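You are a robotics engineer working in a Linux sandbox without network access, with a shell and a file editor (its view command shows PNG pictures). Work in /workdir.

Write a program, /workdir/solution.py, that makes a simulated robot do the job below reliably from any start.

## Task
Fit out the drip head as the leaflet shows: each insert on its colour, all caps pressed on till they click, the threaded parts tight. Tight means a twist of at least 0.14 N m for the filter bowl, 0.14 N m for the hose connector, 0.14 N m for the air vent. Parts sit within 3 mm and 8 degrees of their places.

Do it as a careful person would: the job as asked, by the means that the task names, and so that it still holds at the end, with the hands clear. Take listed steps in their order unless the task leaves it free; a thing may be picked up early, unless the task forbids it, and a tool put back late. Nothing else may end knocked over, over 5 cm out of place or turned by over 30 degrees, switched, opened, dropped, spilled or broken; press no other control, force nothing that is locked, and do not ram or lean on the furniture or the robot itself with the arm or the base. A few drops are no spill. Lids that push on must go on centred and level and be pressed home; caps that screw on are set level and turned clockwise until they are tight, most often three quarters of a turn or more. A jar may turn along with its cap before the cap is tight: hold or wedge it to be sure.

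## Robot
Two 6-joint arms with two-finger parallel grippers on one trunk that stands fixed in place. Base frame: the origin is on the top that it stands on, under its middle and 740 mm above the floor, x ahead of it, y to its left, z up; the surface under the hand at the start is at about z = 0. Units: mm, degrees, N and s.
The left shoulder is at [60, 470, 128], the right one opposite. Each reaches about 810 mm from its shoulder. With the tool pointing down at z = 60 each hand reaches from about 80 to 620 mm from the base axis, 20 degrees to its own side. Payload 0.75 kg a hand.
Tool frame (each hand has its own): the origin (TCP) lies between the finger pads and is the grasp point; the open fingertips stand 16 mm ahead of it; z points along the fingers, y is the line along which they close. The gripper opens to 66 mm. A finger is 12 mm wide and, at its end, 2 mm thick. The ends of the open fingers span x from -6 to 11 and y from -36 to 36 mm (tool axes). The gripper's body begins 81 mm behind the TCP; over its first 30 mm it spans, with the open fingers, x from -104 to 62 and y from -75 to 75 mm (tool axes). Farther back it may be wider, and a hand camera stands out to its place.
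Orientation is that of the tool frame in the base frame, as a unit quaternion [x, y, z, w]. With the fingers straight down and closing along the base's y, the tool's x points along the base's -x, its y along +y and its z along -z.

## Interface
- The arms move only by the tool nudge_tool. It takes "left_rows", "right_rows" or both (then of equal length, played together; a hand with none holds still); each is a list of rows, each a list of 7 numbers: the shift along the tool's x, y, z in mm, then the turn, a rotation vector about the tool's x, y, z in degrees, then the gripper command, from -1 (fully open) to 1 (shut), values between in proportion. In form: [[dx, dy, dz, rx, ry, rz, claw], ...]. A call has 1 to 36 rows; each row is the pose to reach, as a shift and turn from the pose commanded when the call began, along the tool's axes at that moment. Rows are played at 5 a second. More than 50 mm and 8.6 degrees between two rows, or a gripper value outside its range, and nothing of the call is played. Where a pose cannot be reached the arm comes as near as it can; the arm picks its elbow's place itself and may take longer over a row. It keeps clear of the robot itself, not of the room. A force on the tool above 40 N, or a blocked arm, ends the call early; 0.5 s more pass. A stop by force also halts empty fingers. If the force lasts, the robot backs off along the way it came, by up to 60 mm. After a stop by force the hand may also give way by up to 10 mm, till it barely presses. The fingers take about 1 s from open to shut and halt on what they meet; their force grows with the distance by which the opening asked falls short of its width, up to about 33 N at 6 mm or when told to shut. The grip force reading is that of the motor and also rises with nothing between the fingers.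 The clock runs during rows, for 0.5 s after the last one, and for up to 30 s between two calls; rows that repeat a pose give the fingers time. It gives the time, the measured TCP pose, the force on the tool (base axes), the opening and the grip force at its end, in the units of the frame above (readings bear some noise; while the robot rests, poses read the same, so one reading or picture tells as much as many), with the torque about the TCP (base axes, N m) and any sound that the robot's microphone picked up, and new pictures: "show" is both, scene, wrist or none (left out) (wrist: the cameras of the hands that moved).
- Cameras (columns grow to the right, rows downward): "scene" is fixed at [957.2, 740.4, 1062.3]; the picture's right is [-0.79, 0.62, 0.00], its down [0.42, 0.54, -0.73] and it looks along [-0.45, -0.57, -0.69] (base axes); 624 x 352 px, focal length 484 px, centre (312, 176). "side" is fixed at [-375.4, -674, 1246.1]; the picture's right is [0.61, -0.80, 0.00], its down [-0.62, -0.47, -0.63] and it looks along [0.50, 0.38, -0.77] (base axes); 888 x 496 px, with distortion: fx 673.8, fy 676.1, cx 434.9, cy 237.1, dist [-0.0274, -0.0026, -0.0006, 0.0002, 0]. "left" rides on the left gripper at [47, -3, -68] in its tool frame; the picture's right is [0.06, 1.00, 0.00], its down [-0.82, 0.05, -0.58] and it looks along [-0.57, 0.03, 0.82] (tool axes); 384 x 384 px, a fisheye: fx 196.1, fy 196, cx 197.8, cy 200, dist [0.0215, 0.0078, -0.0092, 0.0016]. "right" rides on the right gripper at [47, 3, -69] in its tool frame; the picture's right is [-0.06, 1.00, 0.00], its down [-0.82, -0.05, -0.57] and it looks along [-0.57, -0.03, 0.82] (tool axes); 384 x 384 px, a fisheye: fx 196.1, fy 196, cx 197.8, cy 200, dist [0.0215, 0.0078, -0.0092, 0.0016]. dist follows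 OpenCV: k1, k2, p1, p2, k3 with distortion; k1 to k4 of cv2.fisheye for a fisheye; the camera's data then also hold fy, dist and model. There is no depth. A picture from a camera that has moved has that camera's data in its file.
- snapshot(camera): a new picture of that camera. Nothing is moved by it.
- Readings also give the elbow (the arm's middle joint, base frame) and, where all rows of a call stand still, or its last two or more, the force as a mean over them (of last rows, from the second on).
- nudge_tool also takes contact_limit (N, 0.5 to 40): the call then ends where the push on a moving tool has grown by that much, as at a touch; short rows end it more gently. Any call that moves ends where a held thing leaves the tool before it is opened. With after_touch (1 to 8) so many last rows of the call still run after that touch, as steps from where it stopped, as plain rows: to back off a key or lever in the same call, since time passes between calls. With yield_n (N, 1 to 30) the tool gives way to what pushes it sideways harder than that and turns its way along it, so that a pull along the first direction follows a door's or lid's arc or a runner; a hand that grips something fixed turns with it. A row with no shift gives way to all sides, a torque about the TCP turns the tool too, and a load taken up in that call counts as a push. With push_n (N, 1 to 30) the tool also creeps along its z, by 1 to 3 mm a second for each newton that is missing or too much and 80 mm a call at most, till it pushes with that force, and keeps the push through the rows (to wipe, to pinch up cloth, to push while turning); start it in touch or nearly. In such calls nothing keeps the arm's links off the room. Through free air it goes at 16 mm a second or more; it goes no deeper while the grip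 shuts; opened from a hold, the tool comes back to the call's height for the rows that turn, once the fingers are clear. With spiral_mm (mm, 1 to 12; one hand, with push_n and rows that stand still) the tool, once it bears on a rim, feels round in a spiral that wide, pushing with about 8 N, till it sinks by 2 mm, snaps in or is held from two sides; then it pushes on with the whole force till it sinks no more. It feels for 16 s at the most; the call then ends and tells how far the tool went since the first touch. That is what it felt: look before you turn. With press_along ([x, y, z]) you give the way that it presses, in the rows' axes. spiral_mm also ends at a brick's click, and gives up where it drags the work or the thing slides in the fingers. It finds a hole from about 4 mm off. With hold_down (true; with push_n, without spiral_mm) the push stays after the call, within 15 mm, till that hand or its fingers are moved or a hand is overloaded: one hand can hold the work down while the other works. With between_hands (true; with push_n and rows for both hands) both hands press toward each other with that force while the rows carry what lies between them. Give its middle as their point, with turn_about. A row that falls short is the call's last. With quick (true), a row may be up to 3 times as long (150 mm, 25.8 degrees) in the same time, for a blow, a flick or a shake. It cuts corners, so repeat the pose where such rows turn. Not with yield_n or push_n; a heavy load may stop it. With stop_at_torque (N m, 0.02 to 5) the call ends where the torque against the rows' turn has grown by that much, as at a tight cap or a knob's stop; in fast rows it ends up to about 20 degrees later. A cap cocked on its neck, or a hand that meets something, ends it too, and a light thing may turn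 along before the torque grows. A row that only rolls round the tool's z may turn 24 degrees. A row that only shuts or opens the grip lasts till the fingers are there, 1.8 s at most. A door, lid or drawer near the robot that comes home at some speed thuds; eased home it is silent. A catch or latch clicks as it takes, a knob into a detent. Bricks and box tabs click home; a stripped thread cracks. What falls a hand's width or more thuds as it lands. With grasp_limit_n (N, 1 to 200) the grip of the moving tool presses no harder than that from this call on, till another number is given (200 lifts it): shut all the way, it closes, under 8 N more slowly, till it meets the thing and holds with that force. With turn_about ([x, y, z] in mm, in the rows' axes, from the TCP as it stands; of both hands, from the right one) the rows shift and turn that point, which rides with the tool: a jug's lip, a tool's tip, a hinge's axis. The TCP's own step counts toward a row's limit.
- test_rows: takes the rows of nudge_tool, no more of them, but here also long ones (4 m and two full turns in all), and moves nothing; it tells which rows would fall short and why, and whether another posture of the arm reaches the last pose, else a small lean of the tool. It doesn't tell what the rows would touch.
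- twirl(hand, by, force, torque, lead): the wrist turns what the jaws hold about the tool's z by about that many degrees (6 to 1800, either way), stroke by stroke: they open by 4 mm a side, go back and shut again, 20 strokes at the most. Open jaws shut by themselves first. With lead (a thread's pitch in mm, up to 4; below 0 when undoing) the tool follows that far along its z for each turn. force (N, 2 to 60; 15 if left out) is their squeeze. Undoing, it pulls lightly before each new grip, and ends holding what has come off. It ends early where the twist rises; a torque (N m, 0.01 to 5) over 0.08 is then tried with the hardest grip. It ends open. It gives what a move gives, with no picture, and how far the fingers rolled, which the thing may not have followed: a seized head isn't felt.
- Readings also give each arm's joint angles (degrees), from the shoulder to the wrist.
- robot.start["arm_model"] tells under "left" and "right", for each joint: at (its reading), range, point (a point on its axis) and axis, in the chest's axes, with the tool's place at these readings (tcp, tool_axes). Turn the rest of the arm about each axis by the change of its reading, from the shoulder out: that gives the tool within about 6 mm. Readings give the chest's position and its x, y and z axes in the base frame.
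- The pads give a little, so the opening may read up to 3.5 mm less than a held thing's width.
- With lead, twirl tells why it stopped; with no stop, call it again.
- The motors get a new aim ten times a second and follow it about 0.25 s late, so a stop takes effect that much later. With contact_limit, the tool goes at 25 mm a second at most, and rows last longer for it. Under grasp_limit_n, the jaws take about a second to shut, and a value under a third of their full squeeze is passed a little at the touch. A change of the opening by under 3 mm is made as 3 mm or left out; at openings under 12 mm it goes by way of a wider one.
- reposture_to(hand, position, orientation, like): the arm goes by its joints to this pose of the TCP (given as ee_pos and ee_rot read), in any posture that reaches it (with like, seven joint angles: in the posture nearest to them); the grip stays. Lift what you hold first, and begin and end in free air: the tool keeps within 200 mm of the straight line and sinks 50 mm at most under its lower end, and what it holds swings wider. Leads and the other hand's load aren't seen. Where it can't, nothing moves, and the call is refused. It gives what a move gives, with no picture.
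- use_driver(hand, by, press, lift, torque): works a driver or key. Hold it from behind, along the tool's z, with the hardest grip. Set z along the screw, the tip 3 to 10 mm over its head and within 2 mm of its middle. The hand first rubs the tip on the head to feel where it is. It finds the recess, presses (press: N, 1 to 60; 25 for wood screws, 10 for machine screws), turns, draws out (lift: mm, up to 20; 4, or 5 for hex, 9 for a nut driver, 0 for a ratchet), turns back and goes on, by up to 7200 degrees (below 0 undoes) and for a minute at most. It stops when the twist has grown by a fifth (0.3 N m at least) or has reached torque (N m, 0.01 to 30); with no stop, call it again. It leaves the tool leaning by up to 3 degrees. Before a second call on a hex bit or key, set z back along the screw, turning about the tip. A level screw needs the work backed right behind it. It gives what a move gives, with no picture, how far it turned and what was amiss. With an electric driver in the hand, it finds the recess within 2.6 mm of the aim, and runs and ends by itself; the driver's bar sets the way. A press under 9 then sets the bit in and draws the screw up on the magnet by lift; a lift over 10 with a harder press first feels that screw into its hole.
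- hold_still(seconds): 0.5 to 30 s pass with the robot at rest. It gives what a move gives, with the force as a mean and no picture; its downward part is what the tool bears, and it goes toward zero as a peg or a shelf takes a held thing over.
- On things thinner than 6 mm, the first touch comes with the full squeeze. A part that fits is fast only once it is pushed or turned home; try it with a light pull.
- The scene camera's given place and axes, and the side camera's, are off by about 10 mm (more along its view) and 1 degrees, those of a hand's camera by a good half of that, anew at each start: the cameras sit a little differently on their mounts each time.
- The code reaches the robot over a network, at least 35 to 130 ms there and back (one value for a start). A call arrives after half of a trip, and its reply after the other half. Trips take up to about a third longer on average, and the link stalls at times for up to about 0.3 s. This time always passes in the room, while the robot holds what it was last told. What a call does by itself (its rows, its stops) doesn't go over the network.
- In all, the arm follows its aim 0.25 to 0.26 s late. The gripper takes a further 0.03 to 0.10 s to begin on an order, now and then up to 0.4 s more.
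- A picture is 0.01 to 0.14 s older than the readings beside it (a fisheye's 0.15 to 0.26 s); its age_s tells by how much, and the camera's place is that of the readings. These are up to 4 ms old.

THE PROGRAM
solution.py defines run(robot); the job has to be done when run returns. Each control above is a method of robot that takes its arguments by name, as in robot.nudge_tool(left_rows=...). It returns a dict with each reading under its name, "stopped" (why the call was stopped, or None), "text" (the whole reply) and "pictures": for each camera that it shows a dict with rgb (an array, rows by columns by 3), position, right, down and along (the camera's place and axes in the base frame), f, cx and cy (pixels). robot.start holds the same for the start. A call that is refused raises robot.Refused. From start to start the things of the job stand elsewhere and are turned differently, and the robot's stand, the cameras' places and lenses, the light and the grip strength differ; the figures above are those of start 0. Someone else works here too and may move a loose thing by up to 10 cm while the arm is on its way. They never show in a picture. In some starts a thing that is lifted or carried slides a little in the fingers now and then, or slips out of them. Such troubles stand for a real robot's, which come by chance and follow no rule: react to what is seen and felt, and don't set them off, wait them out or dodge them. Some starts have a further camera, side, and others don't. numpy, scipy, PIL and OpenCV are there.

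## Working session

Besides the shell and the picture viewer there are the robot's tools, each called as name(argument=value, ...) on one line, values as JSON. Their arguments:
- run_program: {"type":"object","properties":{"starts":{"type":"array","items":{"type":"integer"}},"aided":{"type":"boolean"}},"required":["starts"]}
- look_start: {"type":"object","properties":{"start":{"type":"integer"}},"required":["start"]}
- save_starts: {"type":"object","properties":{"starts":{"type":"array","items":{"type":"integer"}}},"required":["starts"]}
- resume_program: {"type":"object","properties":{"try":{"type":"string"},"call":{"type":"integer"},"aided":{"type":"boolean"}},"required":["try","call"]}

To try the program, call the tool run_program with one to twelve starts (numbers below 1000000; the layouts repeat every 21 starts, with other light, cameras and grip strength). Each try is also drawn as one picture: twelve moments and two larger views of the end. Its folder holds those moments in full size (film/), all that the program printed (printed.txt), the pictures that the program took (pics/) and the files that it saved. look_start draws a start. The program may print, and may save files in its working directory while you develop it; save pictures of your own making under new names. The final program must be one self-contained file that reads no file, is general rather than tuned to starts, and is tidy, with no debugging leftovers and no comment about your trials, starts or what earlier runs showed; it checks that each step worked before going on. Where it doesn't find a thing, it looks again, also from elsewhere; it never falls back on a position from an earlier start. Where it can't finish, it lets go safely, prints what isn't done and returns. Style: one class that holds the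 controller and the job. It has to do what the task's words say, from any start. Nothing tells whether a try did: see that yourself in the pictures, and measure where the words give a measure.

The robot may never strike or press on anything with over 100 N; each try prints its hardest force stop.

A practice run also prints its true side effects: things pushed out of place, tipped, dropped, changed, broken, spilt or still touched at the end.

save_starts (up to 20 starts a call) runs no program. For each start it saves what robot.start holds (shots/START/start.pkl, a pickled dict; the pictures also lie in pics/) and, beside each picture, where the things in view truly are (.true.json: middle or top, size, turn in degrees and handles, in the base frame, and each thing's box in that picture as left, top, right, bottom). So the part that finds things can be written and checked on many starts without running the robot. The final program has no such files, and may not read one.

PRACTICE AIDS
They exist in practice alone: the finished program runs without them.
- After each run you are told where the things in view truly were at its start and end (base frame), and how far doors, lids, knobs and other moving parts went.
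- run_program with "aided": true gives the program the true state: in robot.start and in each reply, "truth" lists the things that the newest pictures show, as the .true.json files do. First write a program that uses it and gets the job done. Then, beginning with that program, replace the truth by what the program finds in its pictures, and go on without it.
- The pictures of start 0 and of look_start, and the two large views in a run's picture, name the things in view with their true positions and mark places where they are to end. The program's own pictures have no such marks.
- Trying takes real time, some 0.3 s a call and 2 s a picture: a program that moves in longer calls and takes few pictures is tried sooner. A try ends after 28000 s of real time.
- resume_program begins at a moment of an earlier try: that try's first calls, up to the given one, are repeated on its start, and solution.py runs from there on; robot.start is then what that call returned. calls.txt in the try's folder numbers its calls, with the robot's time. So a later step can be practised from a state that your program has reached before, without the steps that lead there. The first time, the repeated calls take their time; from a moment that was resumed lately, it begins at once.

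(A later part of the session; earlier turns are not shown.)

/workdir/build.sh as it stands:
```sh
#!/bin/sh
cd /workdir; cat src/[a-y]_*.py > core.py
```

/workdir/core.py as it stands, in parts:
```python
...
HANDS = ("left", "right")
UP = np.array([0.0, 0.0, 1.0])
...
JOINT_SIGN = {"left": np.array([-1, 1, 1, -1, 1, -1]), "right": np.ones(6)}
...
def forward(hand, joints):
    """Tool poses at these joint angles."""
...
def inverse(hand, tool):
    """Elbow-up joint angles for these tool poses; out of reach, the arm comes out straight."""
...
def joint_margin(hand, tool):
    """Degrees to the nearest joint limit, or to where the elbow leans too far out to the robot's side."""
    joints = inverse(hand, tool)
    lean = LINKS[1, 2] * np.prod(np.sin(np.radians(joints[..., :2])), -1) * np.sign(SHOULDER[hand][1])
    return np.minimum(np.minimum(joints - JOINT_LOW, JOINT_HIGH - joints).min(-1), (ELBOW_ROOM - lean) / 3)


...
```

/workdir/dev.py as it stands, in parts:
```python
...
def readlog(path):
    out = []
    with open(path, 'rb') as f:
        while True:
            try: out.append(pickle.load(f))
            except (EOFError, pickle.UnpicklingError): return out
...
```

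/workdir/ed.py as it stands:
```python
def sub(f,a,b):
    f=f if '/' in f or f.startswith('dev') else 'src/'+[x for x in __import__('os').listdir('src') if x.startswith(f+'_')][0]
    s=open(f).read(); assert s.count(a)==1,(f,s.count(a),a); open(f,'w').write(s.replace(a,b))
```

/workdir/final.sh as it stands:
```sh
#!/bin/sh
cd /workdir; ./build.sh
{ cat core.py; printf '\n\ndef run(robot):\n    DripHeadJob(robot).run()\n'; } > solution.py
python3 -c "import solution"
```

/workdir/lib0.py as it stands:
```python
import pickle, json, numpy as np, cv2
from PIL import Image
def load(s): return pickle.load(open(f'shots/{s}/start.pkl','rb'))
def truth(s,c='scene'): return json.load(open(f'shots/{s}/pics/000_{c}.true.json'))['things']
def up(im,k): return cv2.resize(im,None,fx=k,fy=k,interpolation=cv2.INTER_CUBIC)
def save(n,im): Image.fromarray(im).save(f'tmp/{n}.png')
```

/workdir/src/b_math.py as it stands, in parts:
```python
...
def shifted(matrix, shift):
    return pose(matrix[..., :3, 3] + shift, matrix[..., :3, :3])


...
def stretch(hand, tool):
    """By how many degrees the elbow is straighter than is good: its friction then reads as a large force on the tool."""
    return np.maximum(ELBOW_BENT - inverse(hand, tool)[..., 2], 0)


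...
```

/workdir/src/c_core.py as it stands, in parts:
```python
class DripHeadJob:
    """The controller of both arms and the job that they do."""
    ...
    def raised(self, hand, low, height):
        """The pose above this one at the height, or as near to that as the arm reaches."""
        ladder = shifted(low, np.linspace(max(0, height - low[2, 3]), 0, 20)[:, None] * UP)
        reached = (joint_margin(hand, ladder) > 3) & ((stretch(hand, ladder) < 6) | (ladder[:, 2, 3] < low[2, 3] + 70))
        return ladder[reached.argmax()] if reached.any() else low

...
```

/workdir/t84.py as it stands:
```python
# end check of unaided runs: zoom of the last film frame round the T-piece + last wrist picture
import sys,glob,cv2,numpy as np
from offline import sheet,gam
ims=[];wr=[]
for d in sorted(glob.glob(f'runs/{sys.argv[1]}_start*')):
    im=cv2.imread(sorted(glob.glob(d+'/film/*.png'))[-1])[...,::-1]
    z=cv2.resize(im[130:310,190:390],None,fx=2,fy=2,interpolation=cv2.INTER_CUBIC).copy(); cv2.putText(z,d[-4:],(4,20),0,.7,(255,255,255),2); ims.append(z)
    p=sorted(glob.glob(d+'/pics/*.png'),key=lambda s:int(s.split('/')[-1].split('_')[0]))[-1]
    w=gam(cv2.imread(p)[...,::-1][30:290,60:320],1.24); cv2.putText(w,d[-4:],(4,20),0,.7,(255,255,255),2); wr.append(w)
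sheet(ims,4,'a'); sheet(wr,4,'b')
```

View /workdir/runs/027_start1003/film.png

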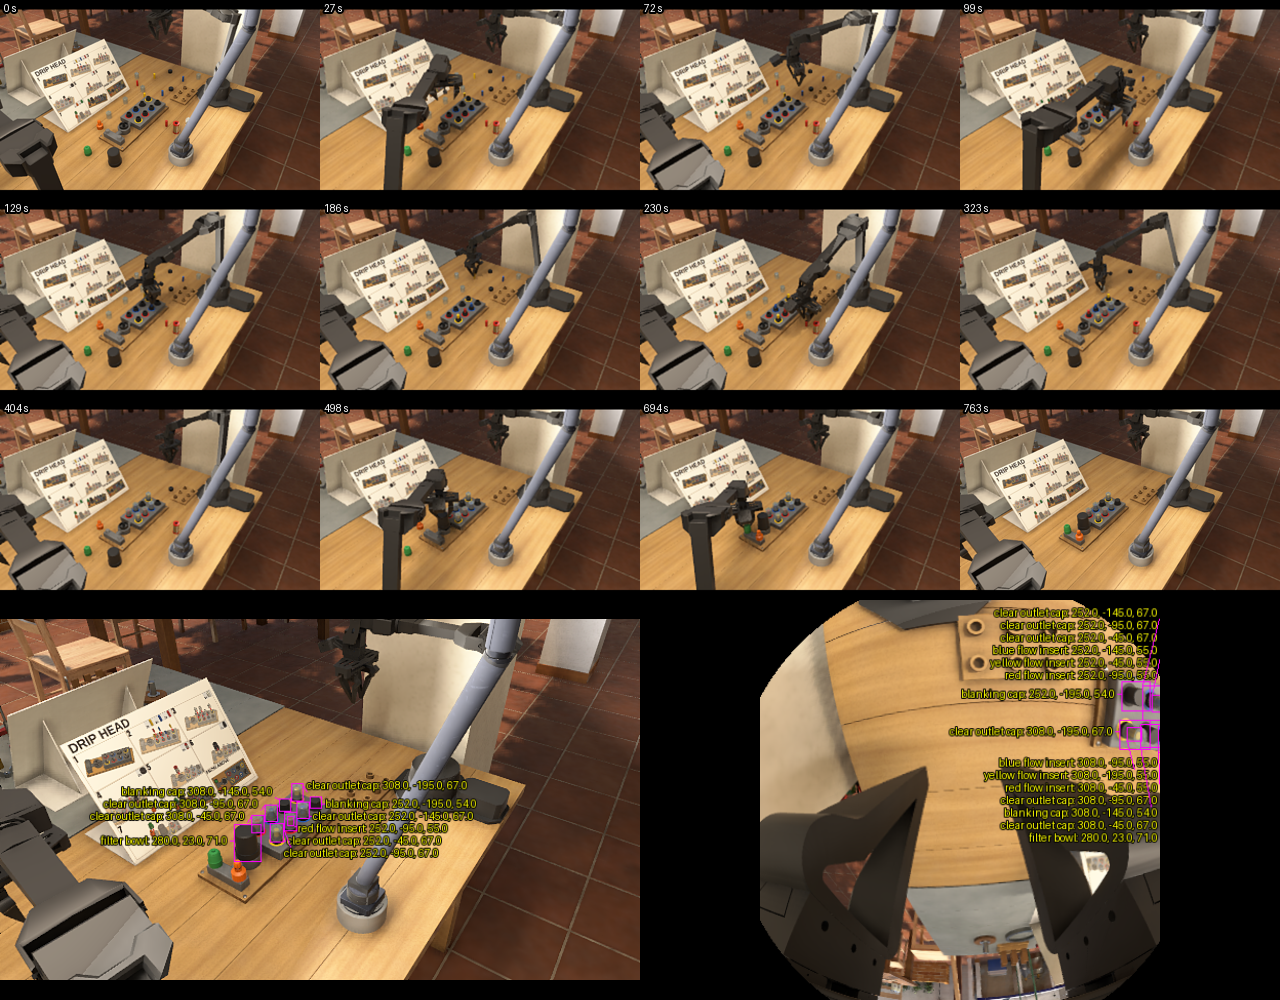

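```bash
cd /workdir && cat > t85.py <<'E'
from offline import *
L=readlog('runs/025_start289/log.pkl')
for l in L[1:]:
    if l[4]['n'] in range(276,282):
        r=l[2]; q=np.delete(np.array(r['left_joint angles']),2)*JOINT_SIGN['left']+l[4]['left']['offsets']
        t=forward('left',q)@l[4]['left']['local']
        print(l[4]['n'],'rows',len(l[1].get('left_rows',[])),r['left_ee_pos'],'q6 %.1f'%inverse('left',t)[5],'margin %.1f'%joint_margin('left',t),'w',r['left_gripper_width'],r['left_force'],(r['stopped'] or '')[:60])
E
python3 t85.py; grep -n "raised(" core.py | cut -c1-170
```

```text
276 rows 4 [268.8, 14.7, 107.6] q6 -163.8 margin 1.2 w 45.6 [-4.5, 8.7, 1.8] 
277 rows 1 [268.8, 14.7, 107.6] q6 -163.8 margin 1.2 w 45.6 [2.6, -2.8, 8.5] 
278 rows 1 [268.0, 14.3, 107.5] q6 -163.9 margin 1.1 w 55.8 [1.6, -1.7, 5.3] 
279 rows 2 [268.0, 14.5, 107.3] q6 -164.1 margin 0.9 w 55.8 [-3.9, 6.1, 1.1] 
280 rows 27 [267.9, 61.9, 128.5] q6 -131.7 margin 33.3 w 32.0 [-6.9, 11.9, -5.5] stopped in row 5 (left hand): the held thing left the tool; 
281 rows 24 [390.0, 51.8, 93.3] q6 -0.7 margin 28.3 w 32.0 [2.9, -4.5, 6.4] 
646:    def raised(self, hand, low, height):
660:            above_start, above_goal = (self.raised(hand, end, height + higher) for end in (start, goal))
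1215:        above = self.raised(hand, tool, 150)
1216:        way = self.sweep(hand, self.raised(hand, self.tool(hand), 150), above)[::-4][::-1] + self.between(above, tool, 40)
1311:        view = self.travel(hand, self.raised(hand, move.pick, move.pick[2, 3] + hover), move.opening, look=True)
1345:        self.measure_hold(self.go(hand, self.raised(hand, tool, tool[2, 3] + rise), stride=12, look=True), 1.0)
1352:            self.sight_head(self.travel(way.hand, self.raised(way.hand, way.pick, way.pick[2, 3] + 45), way.opening, look=True))
1398:        return self.go(hand, self.raised(hand, tool, tool[2, 3] + 45), stride=10, look=True)
1627:            self.go(hand, self.raised(hand, tool, max(tool[2, 3] + 40, 100)), stride=10)
```

```bash
cd /workdir && python3 - <<'E'
from ed import sub
sub('c','''        reached = (joint_margin(hand, ladder) > 3) & ((stretch(hand, ladder) < 6) | (ladder[:, 2, 3] < low[2, 3] + 70))
''','''        margin = joint_margin(hand, ladder)
        reached = (margin > min(3, margin[-1] - 1)) & ((stretch(hand, ladder) < 6) | (ladder[:, 2, 3] < low[2, 3] + 70))
''')
E
./build.sh; cat > t86.py <<'E'
# every recorded pose at which the fingers opened from a hold: how far does raised() lift, old rule against new?
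from offline import *
import glob
def old(hand,low,height):
    ladder=shifted(low,np.linspace(max(0,height-low[2,3]),0,20)[:,None]*UP)
    r=(joint_margin(hand,ladder)>3)&((stretch(hand,ladder)<6)|(ladder[:,2,3]<low[2,3]+70))
    return ladder[r.argmax()] if r.any() else low
n=0
for d in sorted(glob.glob('runs/02[356]_start*')):
    L=readlog(d+'/log.pkl'); w={h:66 for h in HANDS}
    for l in L[1:]:
        r=l[2]
        if 'left_ee_pos' not in r: continue
        for h in HANDS:
            if len(l[1].get(h+'_rows',[]))==1 and 6<r[h+'_gripper_width']-w[h]<13:
                q=np.delete(np.array(r[h+'_joint angles']),2)*JOINT_SIGN[h]+l[4][h]['offsets']; t=forward(h,q); n+=1
                a,b=old(h,t,t[2,3]+45)[2,3]-t[2,3],DripHeadJob.raised(None,h,t,t[2,3]+45)[2,3]-t[2,3]
                if min(a,b)<44: print(d[-12:],l[4]['n'],l[3],h,q.round(),'old %.0f new %.0f'%(a,b))
            w[h]=r[h+'_gripper_width']
print(n,'releases')
E
python3 t86.py
```

```text
023_start247 250 bowl left [-65.  27.  74.   0.  77. 164.] old 0 new 45
023_start247 258 bowl left [-65.  28.  74.  -0.  78. 164.] old 0 new 45
023_start247 266 bowl left [-65.  28.  74.   0.  78. 164.] old 0 new 45
023_start247 295 connector left [-65.  15.  98.   0.  66. 164.] old 0 new 45
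023_start247 303 connector left [-65.  16.  98.   0.  66. 163.] old 0 new 45
023_start247 311 connector left [-65.  16.  98.   0.  66. 163.] old 0 new 45
023_start252 249 bowl left [-56.  27.  75.   0.  78. 164.] old 0 new 45
023_start252 257 bowl left [-56.  28.  74.   0.  78. 164.] old 0 new 45
023_start252 265 bowl left [-56.  28.  75.   0.  78. 164.] old 0 new 45
023_start252 358 vent left [-48.  23.  87.   0.  70. 163.] old 0 new 45
023_start252 366 vent left [-47.  23.  87.  -0.  70. 163.] old 0 new 45
023_start252 374 vent left [-48.  23.  87.   0.  69. 163.] old 0 new 45
023_start253 257 bowl left [-56.  27.  75.  -0.  78. 164.] old 0 new 45
023_start253 265 bowl left [-56.  27.  75.   0.  78. 164.] old 0 new 45
023_start253 273 bowl left [-56.  27.  75.   0.  78. 165.] old 0 new 45
023_start253 356 vent left [-47.  23.  86.  -0.  71. 163.] old 0 new 45
023_start253 364 vent left [-48.  23.  87.   0.  70. 163.] old 0 new 45
023_start253 372 vent left [-47.  23.  87.  -0.  69. 163.] old 0 new 45
023_start254 349 vent left [-50.  30.  75.   0.  75. 163.] old 0 new 45
023_start254 357 vent left [-50.  30.  76.   0.  74. 163.] old 0 new 45
023_start254 365 vent left [-50.  30.  76.  -0.  74. 163.] old 0 new 45
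023_start255 253 bowl left [-56.  27.  75.  -0.  77. 165.] old 0 new 45
023_start255 362 vent left [-48.  23.  87.   0.  71. 163.] old 0 new 45
023_start255 370 vent left [-47.  23.  87.   0.  70. 163.] old 0 new 45
023_start255 378 vent left [-47.  23.  88.  -0.  69. 163.] old 0 new 45
023_start260 251 bowl left [-56.  26.  76.   0.  77. 163.] old 0 new 45
023_start260 259 bowl left [-56.  27.  76.   0.  77. 163.] old 0 new 45
023_start260 267 bowl left [-56.  26.  77.   0.  77. 163.] old 0 new 45
023_start261 274 bowl left [-56.  27.  76.   0.  77. 163.] old 0 new 45
023_start261 282 bowl left [-56.  27.  76.   0.  78. 163.] old 0 new 45
023_start261 290 bowl left [-56.  27.  76.   0.  77. 163.] old 0 new 45
023_start261 327 connector left [-55.  15.  99.   0.  66. 164.] old 0 new 45
023_start261 335 connector left [-55.  15.  99.  -0.  66. 164.] old 0 new 45
023_start261 343 connector left [-55.  15. 100.   0.  66. 165.] old 0 new 45
023_start263 251 bowl left [-55.  26.  76.  -0.  77. 164.] old 0 new 45
023_start263 259 bowl left [-55.  27.  76.  -0.  77. 164.] old 0 new 45
023_start263 267 bowl left [-55.  27.  76.   0.  77. 164.] old 0 new 45
023_start263 365 vent left [-47.  23.  87.   0.  71. 163.] old 0 new 45
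023_start263 373 vent left [-47.  23.  88.   0.  69. 163.] old 0 new 45
023_start263 381 vent left [-47.  23.  88.   0.  69. 162.] old 0 new 45
023_start267 349 vent left [-57.  24.  85.   1.  71. 163.] old 0 new 45
023_start267 357 vent left [-56.  24.  86.   0.  70. 163.] old 0 new 45
023_start267 365 vent left [-57.  24.  86.   0.  70. 163.] old 0 new 45
023_start270 261 bowl left [-56.  27.  76.   0.  77. 163.] old 0 new 45
023_start270 269 bowl left [-55.  27.  75.  -0.  78. 164.] old 0 new 45
023_start270 277 bowl left [-55.  27.  75.   0.  77. 164.] old 0 new 45
023_start270 366 vent left [-47.  23.  88.   0.  70. 162.] old 0 new 45
023_start272 279 bowl left [-55.  28.  73.   0.  79. 165.] old 0 new 45
023_start272 376 vent left [-46.  24.  85.  -0.  71. 163.] old 0 new 45
023_start272 384 vent left [-46.  24.  86.  -0.  70. 163.] old 0 new 45
023_start272 392 vent left [-46.  24.  86.   0.  70. 163.] old 0 new 45
025_start273 246 bowl left [-56.  27.  75.   0.  78. 164.] old 0 new 45
025_start273 254 bowl left [-56.  27.  75.  -0.  78. 164.] old 0 new 45
025_start273 262 bowl left [-56.  27.  75.   0.  78. 164.] old 0 new 45
025_start273 351 vent left [-48.  23.  87.   0.  70. 163.] old 0 new 45
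025_start273 359 vent left [-48.  23.  87.   0.  70. 162.] old 0 new 45
025_start273 367 vent left [-48.  23.  88.   0.  69. 162.] old 0 new 45
025_start274 251 bowl left [-56.  27.  75.   0.  78. 164.] old 0 new 45
025_start274 259 bowl left [-56.  27.  75.  -0.  78. 165.] old 0 new 45
025_start274 267 bowl left [-56.  28.  75.   0.  78. 165.] old 0 new 45
025_start274 352 vent left [-48.  23.  87.  -0.  70. 163.] old 0 new 45
025_start274 360 vent left [-48.  23.  87.   0.  70. 163.] old 0 new 45
025_start274 368 vent left [-48.  23.  88.  -0.  69. 163.] old 0 new 45
025_start276 252 bowl left [-55.  26.  76.  -1.  77. 164.] old 0 new 45
025_start276 349 vent left [-47.  23.  87.   0.  71. 163.] old 0 new 45
025_start276 357 vent left [-47.  23.  88.  -0.  70. 163.] old 0 new 45
025_start276 365 vent left [-47.  23.  88.   0.  69. 163.] old 0 new 45
025_start277 296 connector left [-58.  22.  87.  -0.  71. 162.] old 0 new 45
025_start277 304 connector left [-58.  22.  88.   0.  70. 162.] old 0 new 45
025_start277 312 connector left [-58.  22.  88.  -0.  70. 162.] old 0 new 45
025_start277 348 vent left [-51.  30.  76.   0.  74. 163.] old 0 new 45
025_start277 356 vent left [-51.  30.  76.  -0.  74. 164.] old 0 new 45
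025_start277 364 vent left [-51.  30.  76.   0.  74. 164.] old 0 new 45
025_start279 270 bowl left [-56.  26.  77.   0.  77. 163.] old 0 new 45
025_start279 278 bowl left [-56.  26.  77.  -0.  77. 163.] old 0 new 45
025_start279 286 bowl left [-56.  26.  77.   0.  77. 163.] old 0 new 45
025_start279 316 connector left [-55.  13. 101.  -0.  65. 165.] old 0 new 45
025_start279 324 connector left [-55.  14. 101.   0.  65. 164.] old 0 new 45
025_start279 332 connector left [-55.  14. 101.  -0.  65. 164.] old 0 new 45
025_start281 252 bowl left [-56.  26.  76.   0.  77. 163.] old 0 new 45
025_start281 260 bowl left [-56.  27.  76.   0.  77. 163.] old 0 new 45
025_start281 268 bowl left [-56.  27.  77.  -0.  77. 164.] old 0 new 45
025_start283 303 bowl left [-56.  26.  76.  -0.  78. 164.] old 0 new 45
025_start283 311 bowl left [-56.  27.  76.  -0.  78. 163.] old 0 new 45
025_start283 319 bowl left [-56.  27.  76.  -0.  78. 164.] old 0 new 45
025_start283 354 connector left [-55.  14. 100.  -0.  66. 165.] old 0 new 45
025_start283 362 connector left [-55.  15. 100.  -0.  66. 165.] old 0 new 45
025_start283 370 connector left [-55.  15. 100.  -0.  65. 165.] old 0 new 45
025_start283 424 vent left [-48.  22.  88.   0.  71. 162.] old 0 new 45
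025_start283 432 vent left [-48.  22.  88.  -0.  70. 162.] old 0 new 45
025_start286 294 bowl right [ 63.  29.  71.  -0.  80. 163.] old 0 new 45
025_start286 302 bowl right [ 63.  29.  72.   0.  79. 163.] old 0 new 45
025_start286 310 bowl right [ 63.  29.  72.  -0.  78. 163.] old 0 new 45
025_start286 347 connector left [-66.  26.  80.   0.  73. 164.] old 0 new 45
025_start286 355 connector left [-66.  27.  80.  -0.  73. 164.] old 0 new 45
025_start286 363 connector left [-66.  27.  81.   0.  73. 163.] old 0 new 45
025_start287 249 bowl left [-55.  26.  77.  -0.  77. 165.] old 0 new 45
025_start287 257 bowl left [-55.  27.  76.  -0.  77. 164.] old 0 new 45
025_start287 265 bowl left [-55.  27.  76.   0.  77. 164.] old 0 new 45
025_start287 365 vent left [-47.  23.  87.  -0.  71. 163.] old 0 new 45
025_start287 373 vent left [-47.  22.  88.  -0.  70. 163.] old 0 new 45
025_start287 381 vent left [-47.  22.  88.  -0.  70. 163.] old 0 new 45
025_start289 278 bowl left [ -64.   28.   74.   -0.   78. -164.] old 0 new 45
025_start289 308 connector left [-64.  16.  97.  -0.  67. 165.] old 0 new 45
025_start289 316 connector left [-65.  16.  97.   0.  67. 164.] old 0 new 45
025_start289 324 connector left [-65.  16.  97.  -0.  66. 165.] old 0 new 45
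025_start289 398 vent left [-56.  20.  92.  -1.  66. 163.] old 0 new 45
025_start289 406 vent left [-57.  22.  88.   0.  70. 162.] old 0 new 45
025_start289 414 vent left [-57.  22.  89.   0.  69. 162.] old 0 new 45
025_start290 263 bowl right [ 59.  35.  61.  -0.  84. 163.] old 0 new 45
025_start290 271 bowl right [ 58.  35.  62.  -0.  83. 162.] old 0 new 45
025_start290 279 bowl right [ 58.  35.  62.   0.  83. 163.] old 0 new 45
025_start290 315 connector left [-62.  30.  74.   0.  76. 163.] old 0 new 45
025_start290 323 connector left [-62.  30.  75.   0.  75. 162.] old 0 new 45
025_start290 331 connector left [-62.  30.  75.  -0.  75. 163.] old 0 new 45
025_start290 362 vent left [-55.  37.  62.  -0.  80. 164.] old 0 new 45
025_start290 370 vent left [-55.  38.  62.   0.  80. 164.] old 0 new 45
025_start290 378 vent left [-55.  38.  62.   0.  80. 164.] old 0 new 45
025_start293 387 vent left [-46.  24.  85.   0.  72. 163.] old 0 new 45
025_start293 395 vent left [-46.  24.  86.   0.  70. 163.] old 0 new 45
025_start293 403 vent left [-46.  24.  86.  -0.  70. 163.] old 0 new 45
026_start299 303 bowl left [-56.  26.  76.  -0.  77. 164.] old 0 new 45
026_start299 311 bowl left [-56.  27.  75.  -0.  78. 163.] old 0 new 45
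026_start299 319 bowl left [-56.  27.  76.   0.  77. 163.] old 0 new 45
026_start301 433 vent left [-51.  31.  74.   0.  75. 164.] old 0 new 45
026_start301 441 vent left [-51.  30.  75.  -0.  75. 164.] old 0 new 45
026_start301 449 vent left [-51.  30.  75.   0.  74. 164.] old 0 new 45
026_start303 300 bowl left [-56.  27.  76.   0.  77. 163.] old 0 new 45
026_start303 308 bowl left [-56.  27.  76.  -0.  78. 163.] old 0 new 45
026_start303 316 bowl left [-56.  27.  76.   0.  77. 163.] old 0 new 45
026_start303 348 connector left [-55.  15.  99.  -0.  66. 165.] old 0 new 45
026_start303 356 connector left [-55.  15.  99.  -0.  66. 164.] old 0 new 45
026_start303 364 connector left [-55.  15. 100.  -0.  66. 165.] old 0 new 45
026_start305 378 bowl left [-55.  26.  76.  -0.  77. 164.] old 0 new 45
026_start305 386 bowl left [-55.  27.  76.   0.  77. 164.] old 0 new 45
026_start305 394 bowl left [-55.  27.  76.  -0.  77. 164.] old 0 new 45
026_start305 494 vent left [-47.  23.  87.   0.  71. 162.] old 0 new 45
026_start305 502 vent left [-47.  22.  88.   0.  70. 162.] old 0 new 45
026_start305 510 vent left [-47.  22.  88.  -0.  69. 163.] old 0 new 45
026_start306 289 bowl left [-56.  26.  76.   0.  78. 164.] old 0 new 45
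026_start306 297 bowl left [-56.  26.  76.   0.  78. 164.] old 0 new 45
026_start306 305 bowl left [-56.  26.  77.   0.  77. 164.] old 0 new 45
026_start306 348 connector left [-55.  14. 100.   0.  65. 165.] old 0 new 45
026_start306 398 vent left [-47.  22.  88.  -0.  70. 162.] old 0 new 45
026_start306 406 vent left [-48.  22.  89.   0.  69. 162.] old 0 new 45
026_start307 334 bowl right [ 63.  29.  72.  -1.  78. 163.] old 0 new 45
026_start307 342 bowl right [ 63.  29.  72.   0.  79. 163.] old 0 new 45
026_start307 350 bowl right [ 63.  29.  72.   0.  79. 163.] old 0 new 45
026_start307 389 connector left [-66.  26.  81.   0.  72. 164.] old 0 new 45
026_start307 397 connector left [-66.  27.  80.   0.  73. 164.] old 0 new 45
026_start307 405 connector left [-67.  27.  80.   0.  73. 163.] old 0 new 45
026_start312 277 bowl left [-56.  27.  74.   0.  78. 164.] old 0 new 45
026_start312 285 bowl left [-55.  27.  75.   0.  78. 164.] old 0 new 45
026_start312 293 bowl left [-55.  27.  75.  -0.  77. 164.] old 0 new 45
026_start312 404 vent left [-47.  23.  87.   0.  70. 162.] old 0 new 45
026_start312 412 vent left [-47.  23.  87.  -0.  70. 163.] old 0 new 45
026_start312 420 vent left [-47.  23.  88.   0.  69. 162.] old 0 new 45
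026_start313 257 bowl left [-56.  26.  76.   0.  78. 163.] old 0 new 45
026_start313 265 bowl left [-55.  27.  76.  -0.  78. 163.] old 0 new 45
026_start313 273 bowl left [-56.  27.  76.   0.  77. 163.] old 0 new 45
026_start313 310 connector left [-55.  15. 100.   0.  65. 164.] old 0 new 45
026_start313 318 connector left [-54.  15. 100.  -0.  66. 164.] old 0 new 45
026_start313 326 connector left [-54.  15. 100.   0.  66. 164.] old 0 new 45
026_start315 301 bowl left [-56.  27.  75.   0.  78. 164.] old 0 new 45
026_start315 309 bowl left [-56.  27.  75.  -0.  78. 164.] old 0 new 45
026_start315 317 bowl left [-56.  27.  75.   0.  78. 165.] old 0 new 45
026_start315 404 vent left [-48.  23.  87.   0.  71. 162.] old 0 new 45
026_start315 412 vent left [-48.  23.  88.  -0.  70. 163.] old 0 new 45
026_start317 373 connector left [-57.  22.  88.  -0.  70. 162.] old 0 new 45
026_start317 381 connector left [-57.  22.  87.  -0.  71. 162.] old 0 new 45
026_start317 389 connector left [-57.  23.  88.  -0.  70. 162.] old 0 new 45
026_start317 443 vent left [-50.  30.  75.   0.  76. 164.] old 0 new 45
026_start317 451 vent left [-50.  30.  75.   0.  75. 163.] old 0 new 45
026_start317 459 vent left [-50.  30.  75.   0.  75. 164.] old 0 new 45
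1085 releases
```

```bash
cd /workdir; cat runs/02[356]_start*/dev.txt | grep " ! " | grep -v DROP | sed -e 's/^.* ! //' -e 's/row [0-9]*/row N/' | cut -c1-110 | sort | uniq -c | sort -rn | head; cat > t87.py <<'E'
from offline import *
import glob
for d in sorted(glob.glob('runs/02[356]_start*')):
    L=readlog(d+'/log.pkl'); out=[]
    for l in L[1:]:
        r=l[2]
        for h in HANDS:
            if h+'_rows' in l[1] and l[0]=='nudge_tool':
                F=np.array(r[h+'_force']); el=r[h+'_joint angles'][3]
                if np.hypot(*F[:2])>19 or F[2]>30: out.append((l[4]['n'],l[3],h[0],len(l[1][h+'_rows']),F.round().astype(int).tolist(),'z',round(r[h+'_ee_pos'][2]),'el',round(el),(r['stopped'] or '')[30:45]))
    if out: print(d[-12:],len(out),out[:3])
E
python3 t87.py | cut -c1-300
```

```text
    278 {'heard': 'snap'}
    172 {'every row Nis in reach': ''}
     88 {'stopped': 'stopped in row N (left hand): the torque grew by the amount asked; the commanded pose is now the 
      4 {'stopped': 'stopped in row N (left hand): the force on the tool passed its limit at 40 N (the readings are fr
      3 {'stopped': 'stopped in row N (right hand): the torque grew by the amount asked; the commanded pose is now the
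      1 {'stopped': 'stopped in row N (left hand): the held thing left the tool; the commanded pose is now the measure
      1 {'heard': 'pop'}
023_start247 15 [(2, 'survey', 'r', 12, [-12, -15, -6], 'z', 201, 'el', 59, ''), (4, 'survey', 'l', 21, [-8, 23, -6], 'z', 172, 'el', 55, ''), (5, 'survey', 'l', 4, [9, -24, 3], 'z', 136, 'el', 66, '')]
023_start252 25 [(2, 'survey', 'r', 7, [-13, -17, -6], 'z', 202, 'el', 60, ''), (4, 'survey', 'l', 19, [-8, 19, -5], 'z', 182, 'el', 65, ''), (5, 'survey', 'l', 8, [-13, 20, -5], 'z', 130, 'el', 59, '')]
023_start253 27 [(2, 'survey', 'r', 8, [-13, -18, -7], 'z', 202, 'el', 58, ''), (4, 'survey', 'l', 18, [-8, 17, -5], 'z', 180, 'el', 65, ''), (5, 'survey', 'l', 8, [-12, 20, -5], 'z', 132, 'el', 58, '')]
023_start254 32 [(2, 'survey', 'r', 10, [-13, -17, -7], 'z', 203, 'el', 58, ''), (4, 'survey', 'l', 21, [-8, 22, -6], 'z', 177, 'el', 60, ''), (5, 'survey', 'l', 3, [10, -25, 1], 'z', 135, 'el', 69, '')]
023_start255 26 [(2, 'survey', 'r', 14, [-12, -16, -7], 'z', 200, 'el', 59, ''), (4, 'survey', 'l', 18, [-10, 19, -6], 'z', 176, 'el', 66, ''), (5, 'survey', 'l', 8, [-14, 23, -6], 'z', 129, 'el', 58, '')]
023_start260 25 [(2, 'survey', 'r', 7, [-14, -18, -9], 'z', 202, 'el', 58, ''), (4, 'survey', 'l', 18, [-8, 18, -4], 'z', 179, 'el', 65, ''), (5, 'survey', 'l', 8, [-10, 18, -4], 'z', 127, 'el', 61, '')]
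023_start261 22 [(2, 'survey', 'r', 12, [-12, -17, -8], 'z', 204, 'el', 58, ''), (4, 'survey', 'l', 18, [-8, 18, -5], 'z', 176, 'el', 64, ''), (5, 'survey', 'l', 8, [-12, 20, -5], 'z', 126, 'el', 59, '')]
023_start263 25 [(2, 'survey', 'r', 12, [-12, -16, -7], 'z', 203, 'el', 58, ''), (7, 'survey', 'l', 8, [10, -19, 3], 'z', 150, 'el', 82, ''), (8, 'survey', 'l', 6, [-14, 20, -5], 'z', 117, 'el', 65, '')]
023_start265 52 [(2, 'survey', 'r', 12, [-14, -18, -10], 'z', 200, 'el', 59, ''), (3, 'survey', 'r', 4, [12, 16, 4], 'z', 170, 'el', 86, ''), (5, 'survey', 'l', 23, [-7, 24, -6], 'z', 174, 'el', 57, '')]
023_start267 17 [(2, 'survey', 'r', 6, [-15, -18, -10], 'z', 203, 'el', 59, ''), (4, 'survey', 'l', 21, [-8, 21, -7], 'z', 177, 'el', 59, ''), (6, 'survey', 'l', 4, [-4, 25, -4], 'z', 134, 'el', 59, '')]
023_start270 27 [(2, 'survey', 'r', 14, [-13, -17, -9], 'z', 202, 'el', 58, ''), (4, 'survey', 'l', 18, [-10, 19, -4], 'z', 178, 'el', 63, ''), (5, 'survey', 'l', 8, [-12, 20, -5], 'z', 130, 'el', 59, '')]
023_start272 26 [(2, 'survey', 'r', 12, [-13, -17, -7], 'z', 203, 'el', 58, ''), (4, 'survey', 'l', 19, [-10, 22, -6], 'z', 174, 'el', 56, ''), (5, 'survey', 'l', 5, [13, -24, 3], 'z', 126, 'el', 68, '')]
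025_start273 21 [(2, 'survey', 'r', 7, [-13, -18, -8], 'z', 202, 'el', 59, ''), (5, 'survey', 'l', 8, [-13, 20, -6], 'z', 129, 'el', 59, ''), (6, 'survey', 'l', 3, [-9, 21, -2], 'z', 132, 'el', 57, '')]
025_start274 27 [(2, 'survey', 'r', 9, [-14, -19, -10], 'z', 203, 'el', 56, ''), (4, 'survey', 'l', 18, [-8, 18, -4], 'z', 179, 'el', 65, ''), (5, 'survey', 'l', 8, [-12, 19, -5], 'z', 129, 'el', 58, '')]
025_start276 26 [(2, 'survey', 'r', 12, [-14, -18, -10], 'z', 208, 'el', 58, ''), (5, 'survey', 'l', 9, [-15, 23, -7], 'z', 128, 'el', 58, ''), (6, 'survey', 'l', 4, [-10, 24, -4], 'z', 129, 'el', 58, '')]
025_start277 27 [(2, 'survey', 'r', 13, [-13, -18, -8], 'z', 202, 'el', 58, ''), (4, 'survey', 'l', 19, [-8, 19, -5], 'z', 178, 'el', 67, ''), (5, 'survey', 'l', 6, [-11, 22, -5], 'z', 132, 'el', 55, '')]
025_start279 25 [(2, 'survey', 'r', 5, [-16, -19, -10], 'z', 205, 'el', 58, ''), (5, 'survey', 'l', 8, [-12, 20, -5], 'z', 129, 'el', 61, ''), (7, 'survey', 'l', 7, [9, -19, 3], 'z', 153, 'el', 83, '')]
025_start281 27 [(4, 'survey', 'l', 18, [-8, 17, -4], 'z', 176, 'el', 65, ''), (6, 'survey', 'l', 4, [-8, 18, -2], 'z', 131, 'el', 57, ''), (7, 'survey', 'l', 8, [9, -20, 2], 'z', 150, 'el', 81, '')]
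025_start283 41 [(2, 'survey', 'r', 9, [-15, -20, -10], 'z', 203, 'el', 58, ''), (4, 'survey', 'l', 18, [-10, 21, -6], 'z', 178, 'el', 66, ''), (5, 'survey', 'l', 8, [-14, 23, -6], 'z', 131, 'el', 60, '')]
025_start286 19 [(2, 'survey', 'r', 9, [-14, -17, -6], 'z', 203, 'el', 58, ''), (3, 'survey', 'r', 4, [12, 15, 5], 'z', 171, 'el', 85, ''), (5, 'survey', 'l', 22, [-7, 24, -6], 'z', 173, 'el', 58, '')]
025_start287 23 [(2, 'survey', 'r', 5, [-14, -18, -8], 'z', 204, 'el', 59, ''), (4, 'survey', 'l', 19, [-11, 21, -5], 'z', 178, 'el', 56, ''), (6, 'survey', 'l', 4, [12, -26, 3], 'z', 136, 'el', 57, '')]
025_start289 16 [(2, 'survey', 'r', 12, [-12, -16, -7], 'z', 203, 'el', 57, ''), (4, 'survey', 'l', 20, [-8, 23, -6], 'z', 174, 'el', 56, ''), (5, 'survey', 'l', 4, [8, -24, 4], 'z', 134, 'el', 67, '')]
025_start290 20 [(2, 'survey', 'r', 17, [-13, -16, -7], 'z', 200, 'el', 58, ''), (3, 'survey', 'r', 4, [14, 15, 3], 'z', 170, 'el', 78, ''), (5, 'survey', 'l', 21, [-8, 19, -3], 'z', 170, 'el', 69, '')]
025_start293 28 [(2, 'survey', 'r', 9, [-13, -17, -8], 'z', 203, 'el', 58, ''), (4, 'survey', 'l', 19, [-11, 23, -6], 'z', 174, 'el', 58, ''), (5, 'survey', 'l', 4, [12, -23, 2], 'z', 125, 'el', 70, '')]
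026_start296 19 [(2, 'survey', 'r', 10, [-13, -18, -9], 'z', 203, 'el', 57, ''), (4, 'survey', 'l', 21, [-10, 22, -5], 'z', 178, 'el', 60, ''), (5, 'survey', 'l', 3, [11, -23, 2], 'z', 136, 'el', 68, '')]
026_start299 30 [(2, 'survey', 'r', 10, [-14, -19, -8], 'z', 203, 'el', 58, ''), (5, 'survey', 'l', 8, [-12, 20, -5], 'z', 126, 'el', 58, ''), (6, 'survey', 'l', 4, [-9, 20, -3], 'z', 128, 'el', 58, '')]
026_start301 31 [(5, 'survey', 'l', 6, [-10, 18, -3], 'z', 127, 'el', 56, ''), (6, 'survey', 'l', 4, [10, -25, 1], 'z', 124, 'el', 62, ''), (7, 'survey', 'l', 4, [9, -22, 0], 'z', 143, 'el', 67, '')]
026_start303 22 [(2, 'survey', 'r', 13, [-12, -16, -5], 'z', 201, 'el', 58, ''), (4, 'survey', 'l', 18, [-8, 17, -5], 'z', 175, 'el', 66, ''), (6, 'survey', 'l', 4, [-8, 20, -4], 'z', 131, 'el', 58, '')]
026_start305 37 [(2, 'survey', 'r', 10, [-12, -15, -6], 'z', 203, 'el', 58, ''), (4, 'survey', 'l', 19, [-11, 22, -7], 'z', 174, 'el', 58, ''), (6, 'survey', 'l', 4, [10, -21, 2], 'z', 132, 'el', 58, '')]
026_start306 23 [(2, 'survey', 'r', 13, [-13, -16, -6], 'z', 200, 'el', 59, ''), (4, 'survey', 'l', 19, [-10, 20, -6], 'z', 176, 'el', 64, ''), (6, 'survey', 'l', 4, [-10, 24, -4], 'z', 134, 'el', 59, '')]
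026_start307 20 [(2, 'survey', 'r', 11, [-14, -18, -9], 'z', 202, 'el', 58, ''), (3, 'survey', 'r', 4, [12, 15, 4], 'z', 173, 'el', 84, ''), (5, 'survey', 'l', 22, [-7, 23, -5], 'z', 168, 'el', 58, '')]
026_start309 43 [(2, 'survey', 'r', 5, [-14, -17, -8], 'z', 206, 'el', 58, ''), (4, 'survey', 'l', 21, [-8, 22, -6], 'z', 178, 'el', 57, ''), (6, 'survey', 'l', 4, [-6, 25, -5], 'z', 134, 'el', 58, '')]
026_start312 27 [(2, 'survey', 'r', 14, [-12, -16, -6], 'z', 201, 'el', 59, ''), (4, 'survey', 'l', 19, [-8, 19, -6], 'z', 181, 'el', 61, ''), (5, 'survey', 'l', 8, [-13, 20, -5], 'z', 130, 'el', 58, '')]
026_start313 30 [(2, 'survey', 'r', 9, [-15, -20, -10], 'z', 204, 'el', 58, ''), (4, 'survey', 'l', 19, [-10, 20, -5], 'z', 177, 'el', 61, ''), (5, 'survey', 'l', 8, [-12, 22, -6], 'z', 130, 'el', 58, '')]
026_start315 41 [(2, 'survey', 'r', 10, [-14, -18, -8], 'z', 201, 'el', 59, ''), (5, 'survey', 'l', 8, [-10, 16, -4], 'z', 130, 'el', 59, ''), (6, 'survey', 'l', 4, [-9, 20, -2], 'z', 131, 'el', 58, '')]
026_start317 53 [(2, 'survey', 'r', 13, [-12, -17, -7], 'z', 200, 'el', 58, ''), (4, 'survey', 'l', 21, [-9, 22, -6], 'z', 177, 'el', 58, ''), (5, 'survey', 'l', 3, [11, -22, 2], 'z', 137, 'el', 68, '')]
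```

```bash
cd /workdir && grep -l "'pop'" runs/0[12]*/dev.txt; f=$(grep -l "'pop'" runs/02[356]*/dev.txt); grep -B16 -A22 "'pop'" $f | cut -c1-175
```

```text
runs/018_start126/dev.txt
runs/026_start305/dev.txt
[319 t677] checkpoint 319 
[319 t677] ===== blank (28, -25)
[319 t677] plan blank [ 382.98 -228.2     7.65] tip 0 right slant 0 cost 0.3 direct
[320 t680]   locate True [ 382.16 -227.22   -0.  ] moved [-1.05  1.86 -0.  ]
[321 t682]   locate True [ 382.38 -226.9     0.05] moved [0.22 0.33 0.05]
[322 t684]   desc z 8.5 err [-0.19 -0.21 -0.59] tilt 0.1 F [1.6, 0.9, 6.4] M [-0.19, 0.32, -0.02]
[324 t687]   hold [ 2.97  0.   18.89] [ 0. -0.] d [-0.01  0.   -0.05] (45, 0.96) w 25.7
[325 t690]   head (178, 0.84) [-0.53  0.03 -0.86 -0.01  0.11 -0.04]
[325 t690]   hold [ 3.04 -0.05 18.86] [-0. -0.] d [ 0.07 -0.05 -0.03] (32, 0.68) w 25.7
[327 t692]    ! DROP blank in head frame [ 30. -26.  60.] [('blanking ', [358.0, -95.0, 55.0], 0, [47.0, 63.0])]
[327 t692] SETBACK the right hand was stopped: FAKE: a held thing left the tool
[329 t695]    ! {'heard': 'snap'}
[330 t697]   inspect [364. -94.   0.] True []
[330 t697]   retake
[331 t699]   head (233, 0.78) [-0.6   0.24 -0.16 -0.07  0.23 -0.09]
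[332 t702]   desc z 57.1 err [-1.12  1.23 -1.9 ] tilt 0.1 F [2.7, 2.2, 5.8] M [-0.26, 0.3, -0.02]
[334 t705]    ! {'heard': 'pop'}
[334 t705]   hold [ 1.95  0.05 24.05] [ 0.1 -0. ] d [-2.25  0.05  5.58] (47, 0.9) w 25.7
[335 t706]   put_aside
[336 t712]   hold [ 1.86  0.03 24.1 ] [0.1 0. ] d [-0.1  -0.02  0.05] (43, 0.86) w 25.7
[337 t714]   desc z 3.0 err [ 0.18  0.56 -0.99] tilt 0.2 F [3.9, 1.8, 5.8] M [-0.25, 0.29, 0.05]
[338 t715]   desc z 1.4 err [1.9  1.42 3.88] tilt 0.6 F [4.4, 3.8, 9.6] M [-0.23, 0.37, 0.0]
[341 t718]   released [('blanking ', [482.0, -90.0, 8.0], 0, [0.0, 16.0])]
[341 t718] plan blank [486.5  -90.52   7.65] tip 0 right slant 12 cost 2.2 direct
[342 t725]   locate True [486.1  -89.04  -0.99] moved [-0.13  0.6  -0.99]
[343 t727]   locate True [486.38 -88.5   -0.53] moved [ 0.28  0.55 -0.53]
[344 t728]   desc z 8.1 err [-0.48 -0.35 -0.36] tilt 0.2 F [0.3, 0.9, 5.1] M [-0.3, 0.23, -0.04]
[346 t732]   hold [ 4.52  0.01 19.13] [-0.21 -0.  ] d [-0.36  0.01 -0.13] (42, 0.86) w 25.7
[347 t734]   head (193, 0.89) [-0.7   0.1  -0.81 -0.06 -0.   -0.  ]
[347 t734]   hold [ 4.6   0.03 19.1 ] [-0.21 -0.  ] d [ 0.08  0.02 -0.04] (40, 0.82) w 25.7
[348 t736]   desc z 60.7 err [-0.45 -0.27  0.74] tilt 0.2 F [1.9, 1.7, 6.1] M [-0.27, 0.27, -0.04]
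[349 t737]   desc z 50.7 err [0.26 0.44 1.73] tilt 0.4 F [3.3, 3.2, 5.6] M [-0.27, 0.19, -0.06]
[350 t738]   desc z 47.8 err [0.31 0.91 1.83] tilt 0.3 F [1.5, 3.4, 8.1] M [-0.32, 0.21, -0.02]
[351 t739]    ! {'heard': 'snap'}
[351 t739]   press 12 None z 46.6 err [0.62 0.74 0.65] tilt 0.5 F [5.3, 5.8, 12.2] M [0.11, -0.19, 0.01]
[354 t743]   released [('blanking ', [358.0, -95.0, 54.0], 0, [46.0, 62.0])]
[354 t743] checkpoint 354 
[354 t743] ===== screen (0, 143.2)
[354 t743] plan screen [503.72 163.33  27.6 ] tip 0 left slant 0 cost 0.5 direct
```

```bash
cd /workdir && ./final.sh && diff tmp/final_027.py solution.py; md5sum solution.py; cp solution.py tmp/final_028.py
```

```text
649c649,650
<         reached = (joint_margin(hand, ladder) > 3) & ((stretch(hand, ladder) < 6) | (ladder[:, 2, 3] < low[2, 3] + 70))
---
>         margin = joint_margin(hand, ladder)
>         reached = (margin > min(3, margin[-1] - 1)) & ((stretch(hand, ladder) < 6) | (ladder[:, 2, 3] < low[2, 3] + 70))
909eabc1c8632af12193caf19a7c3068  solution.py
```

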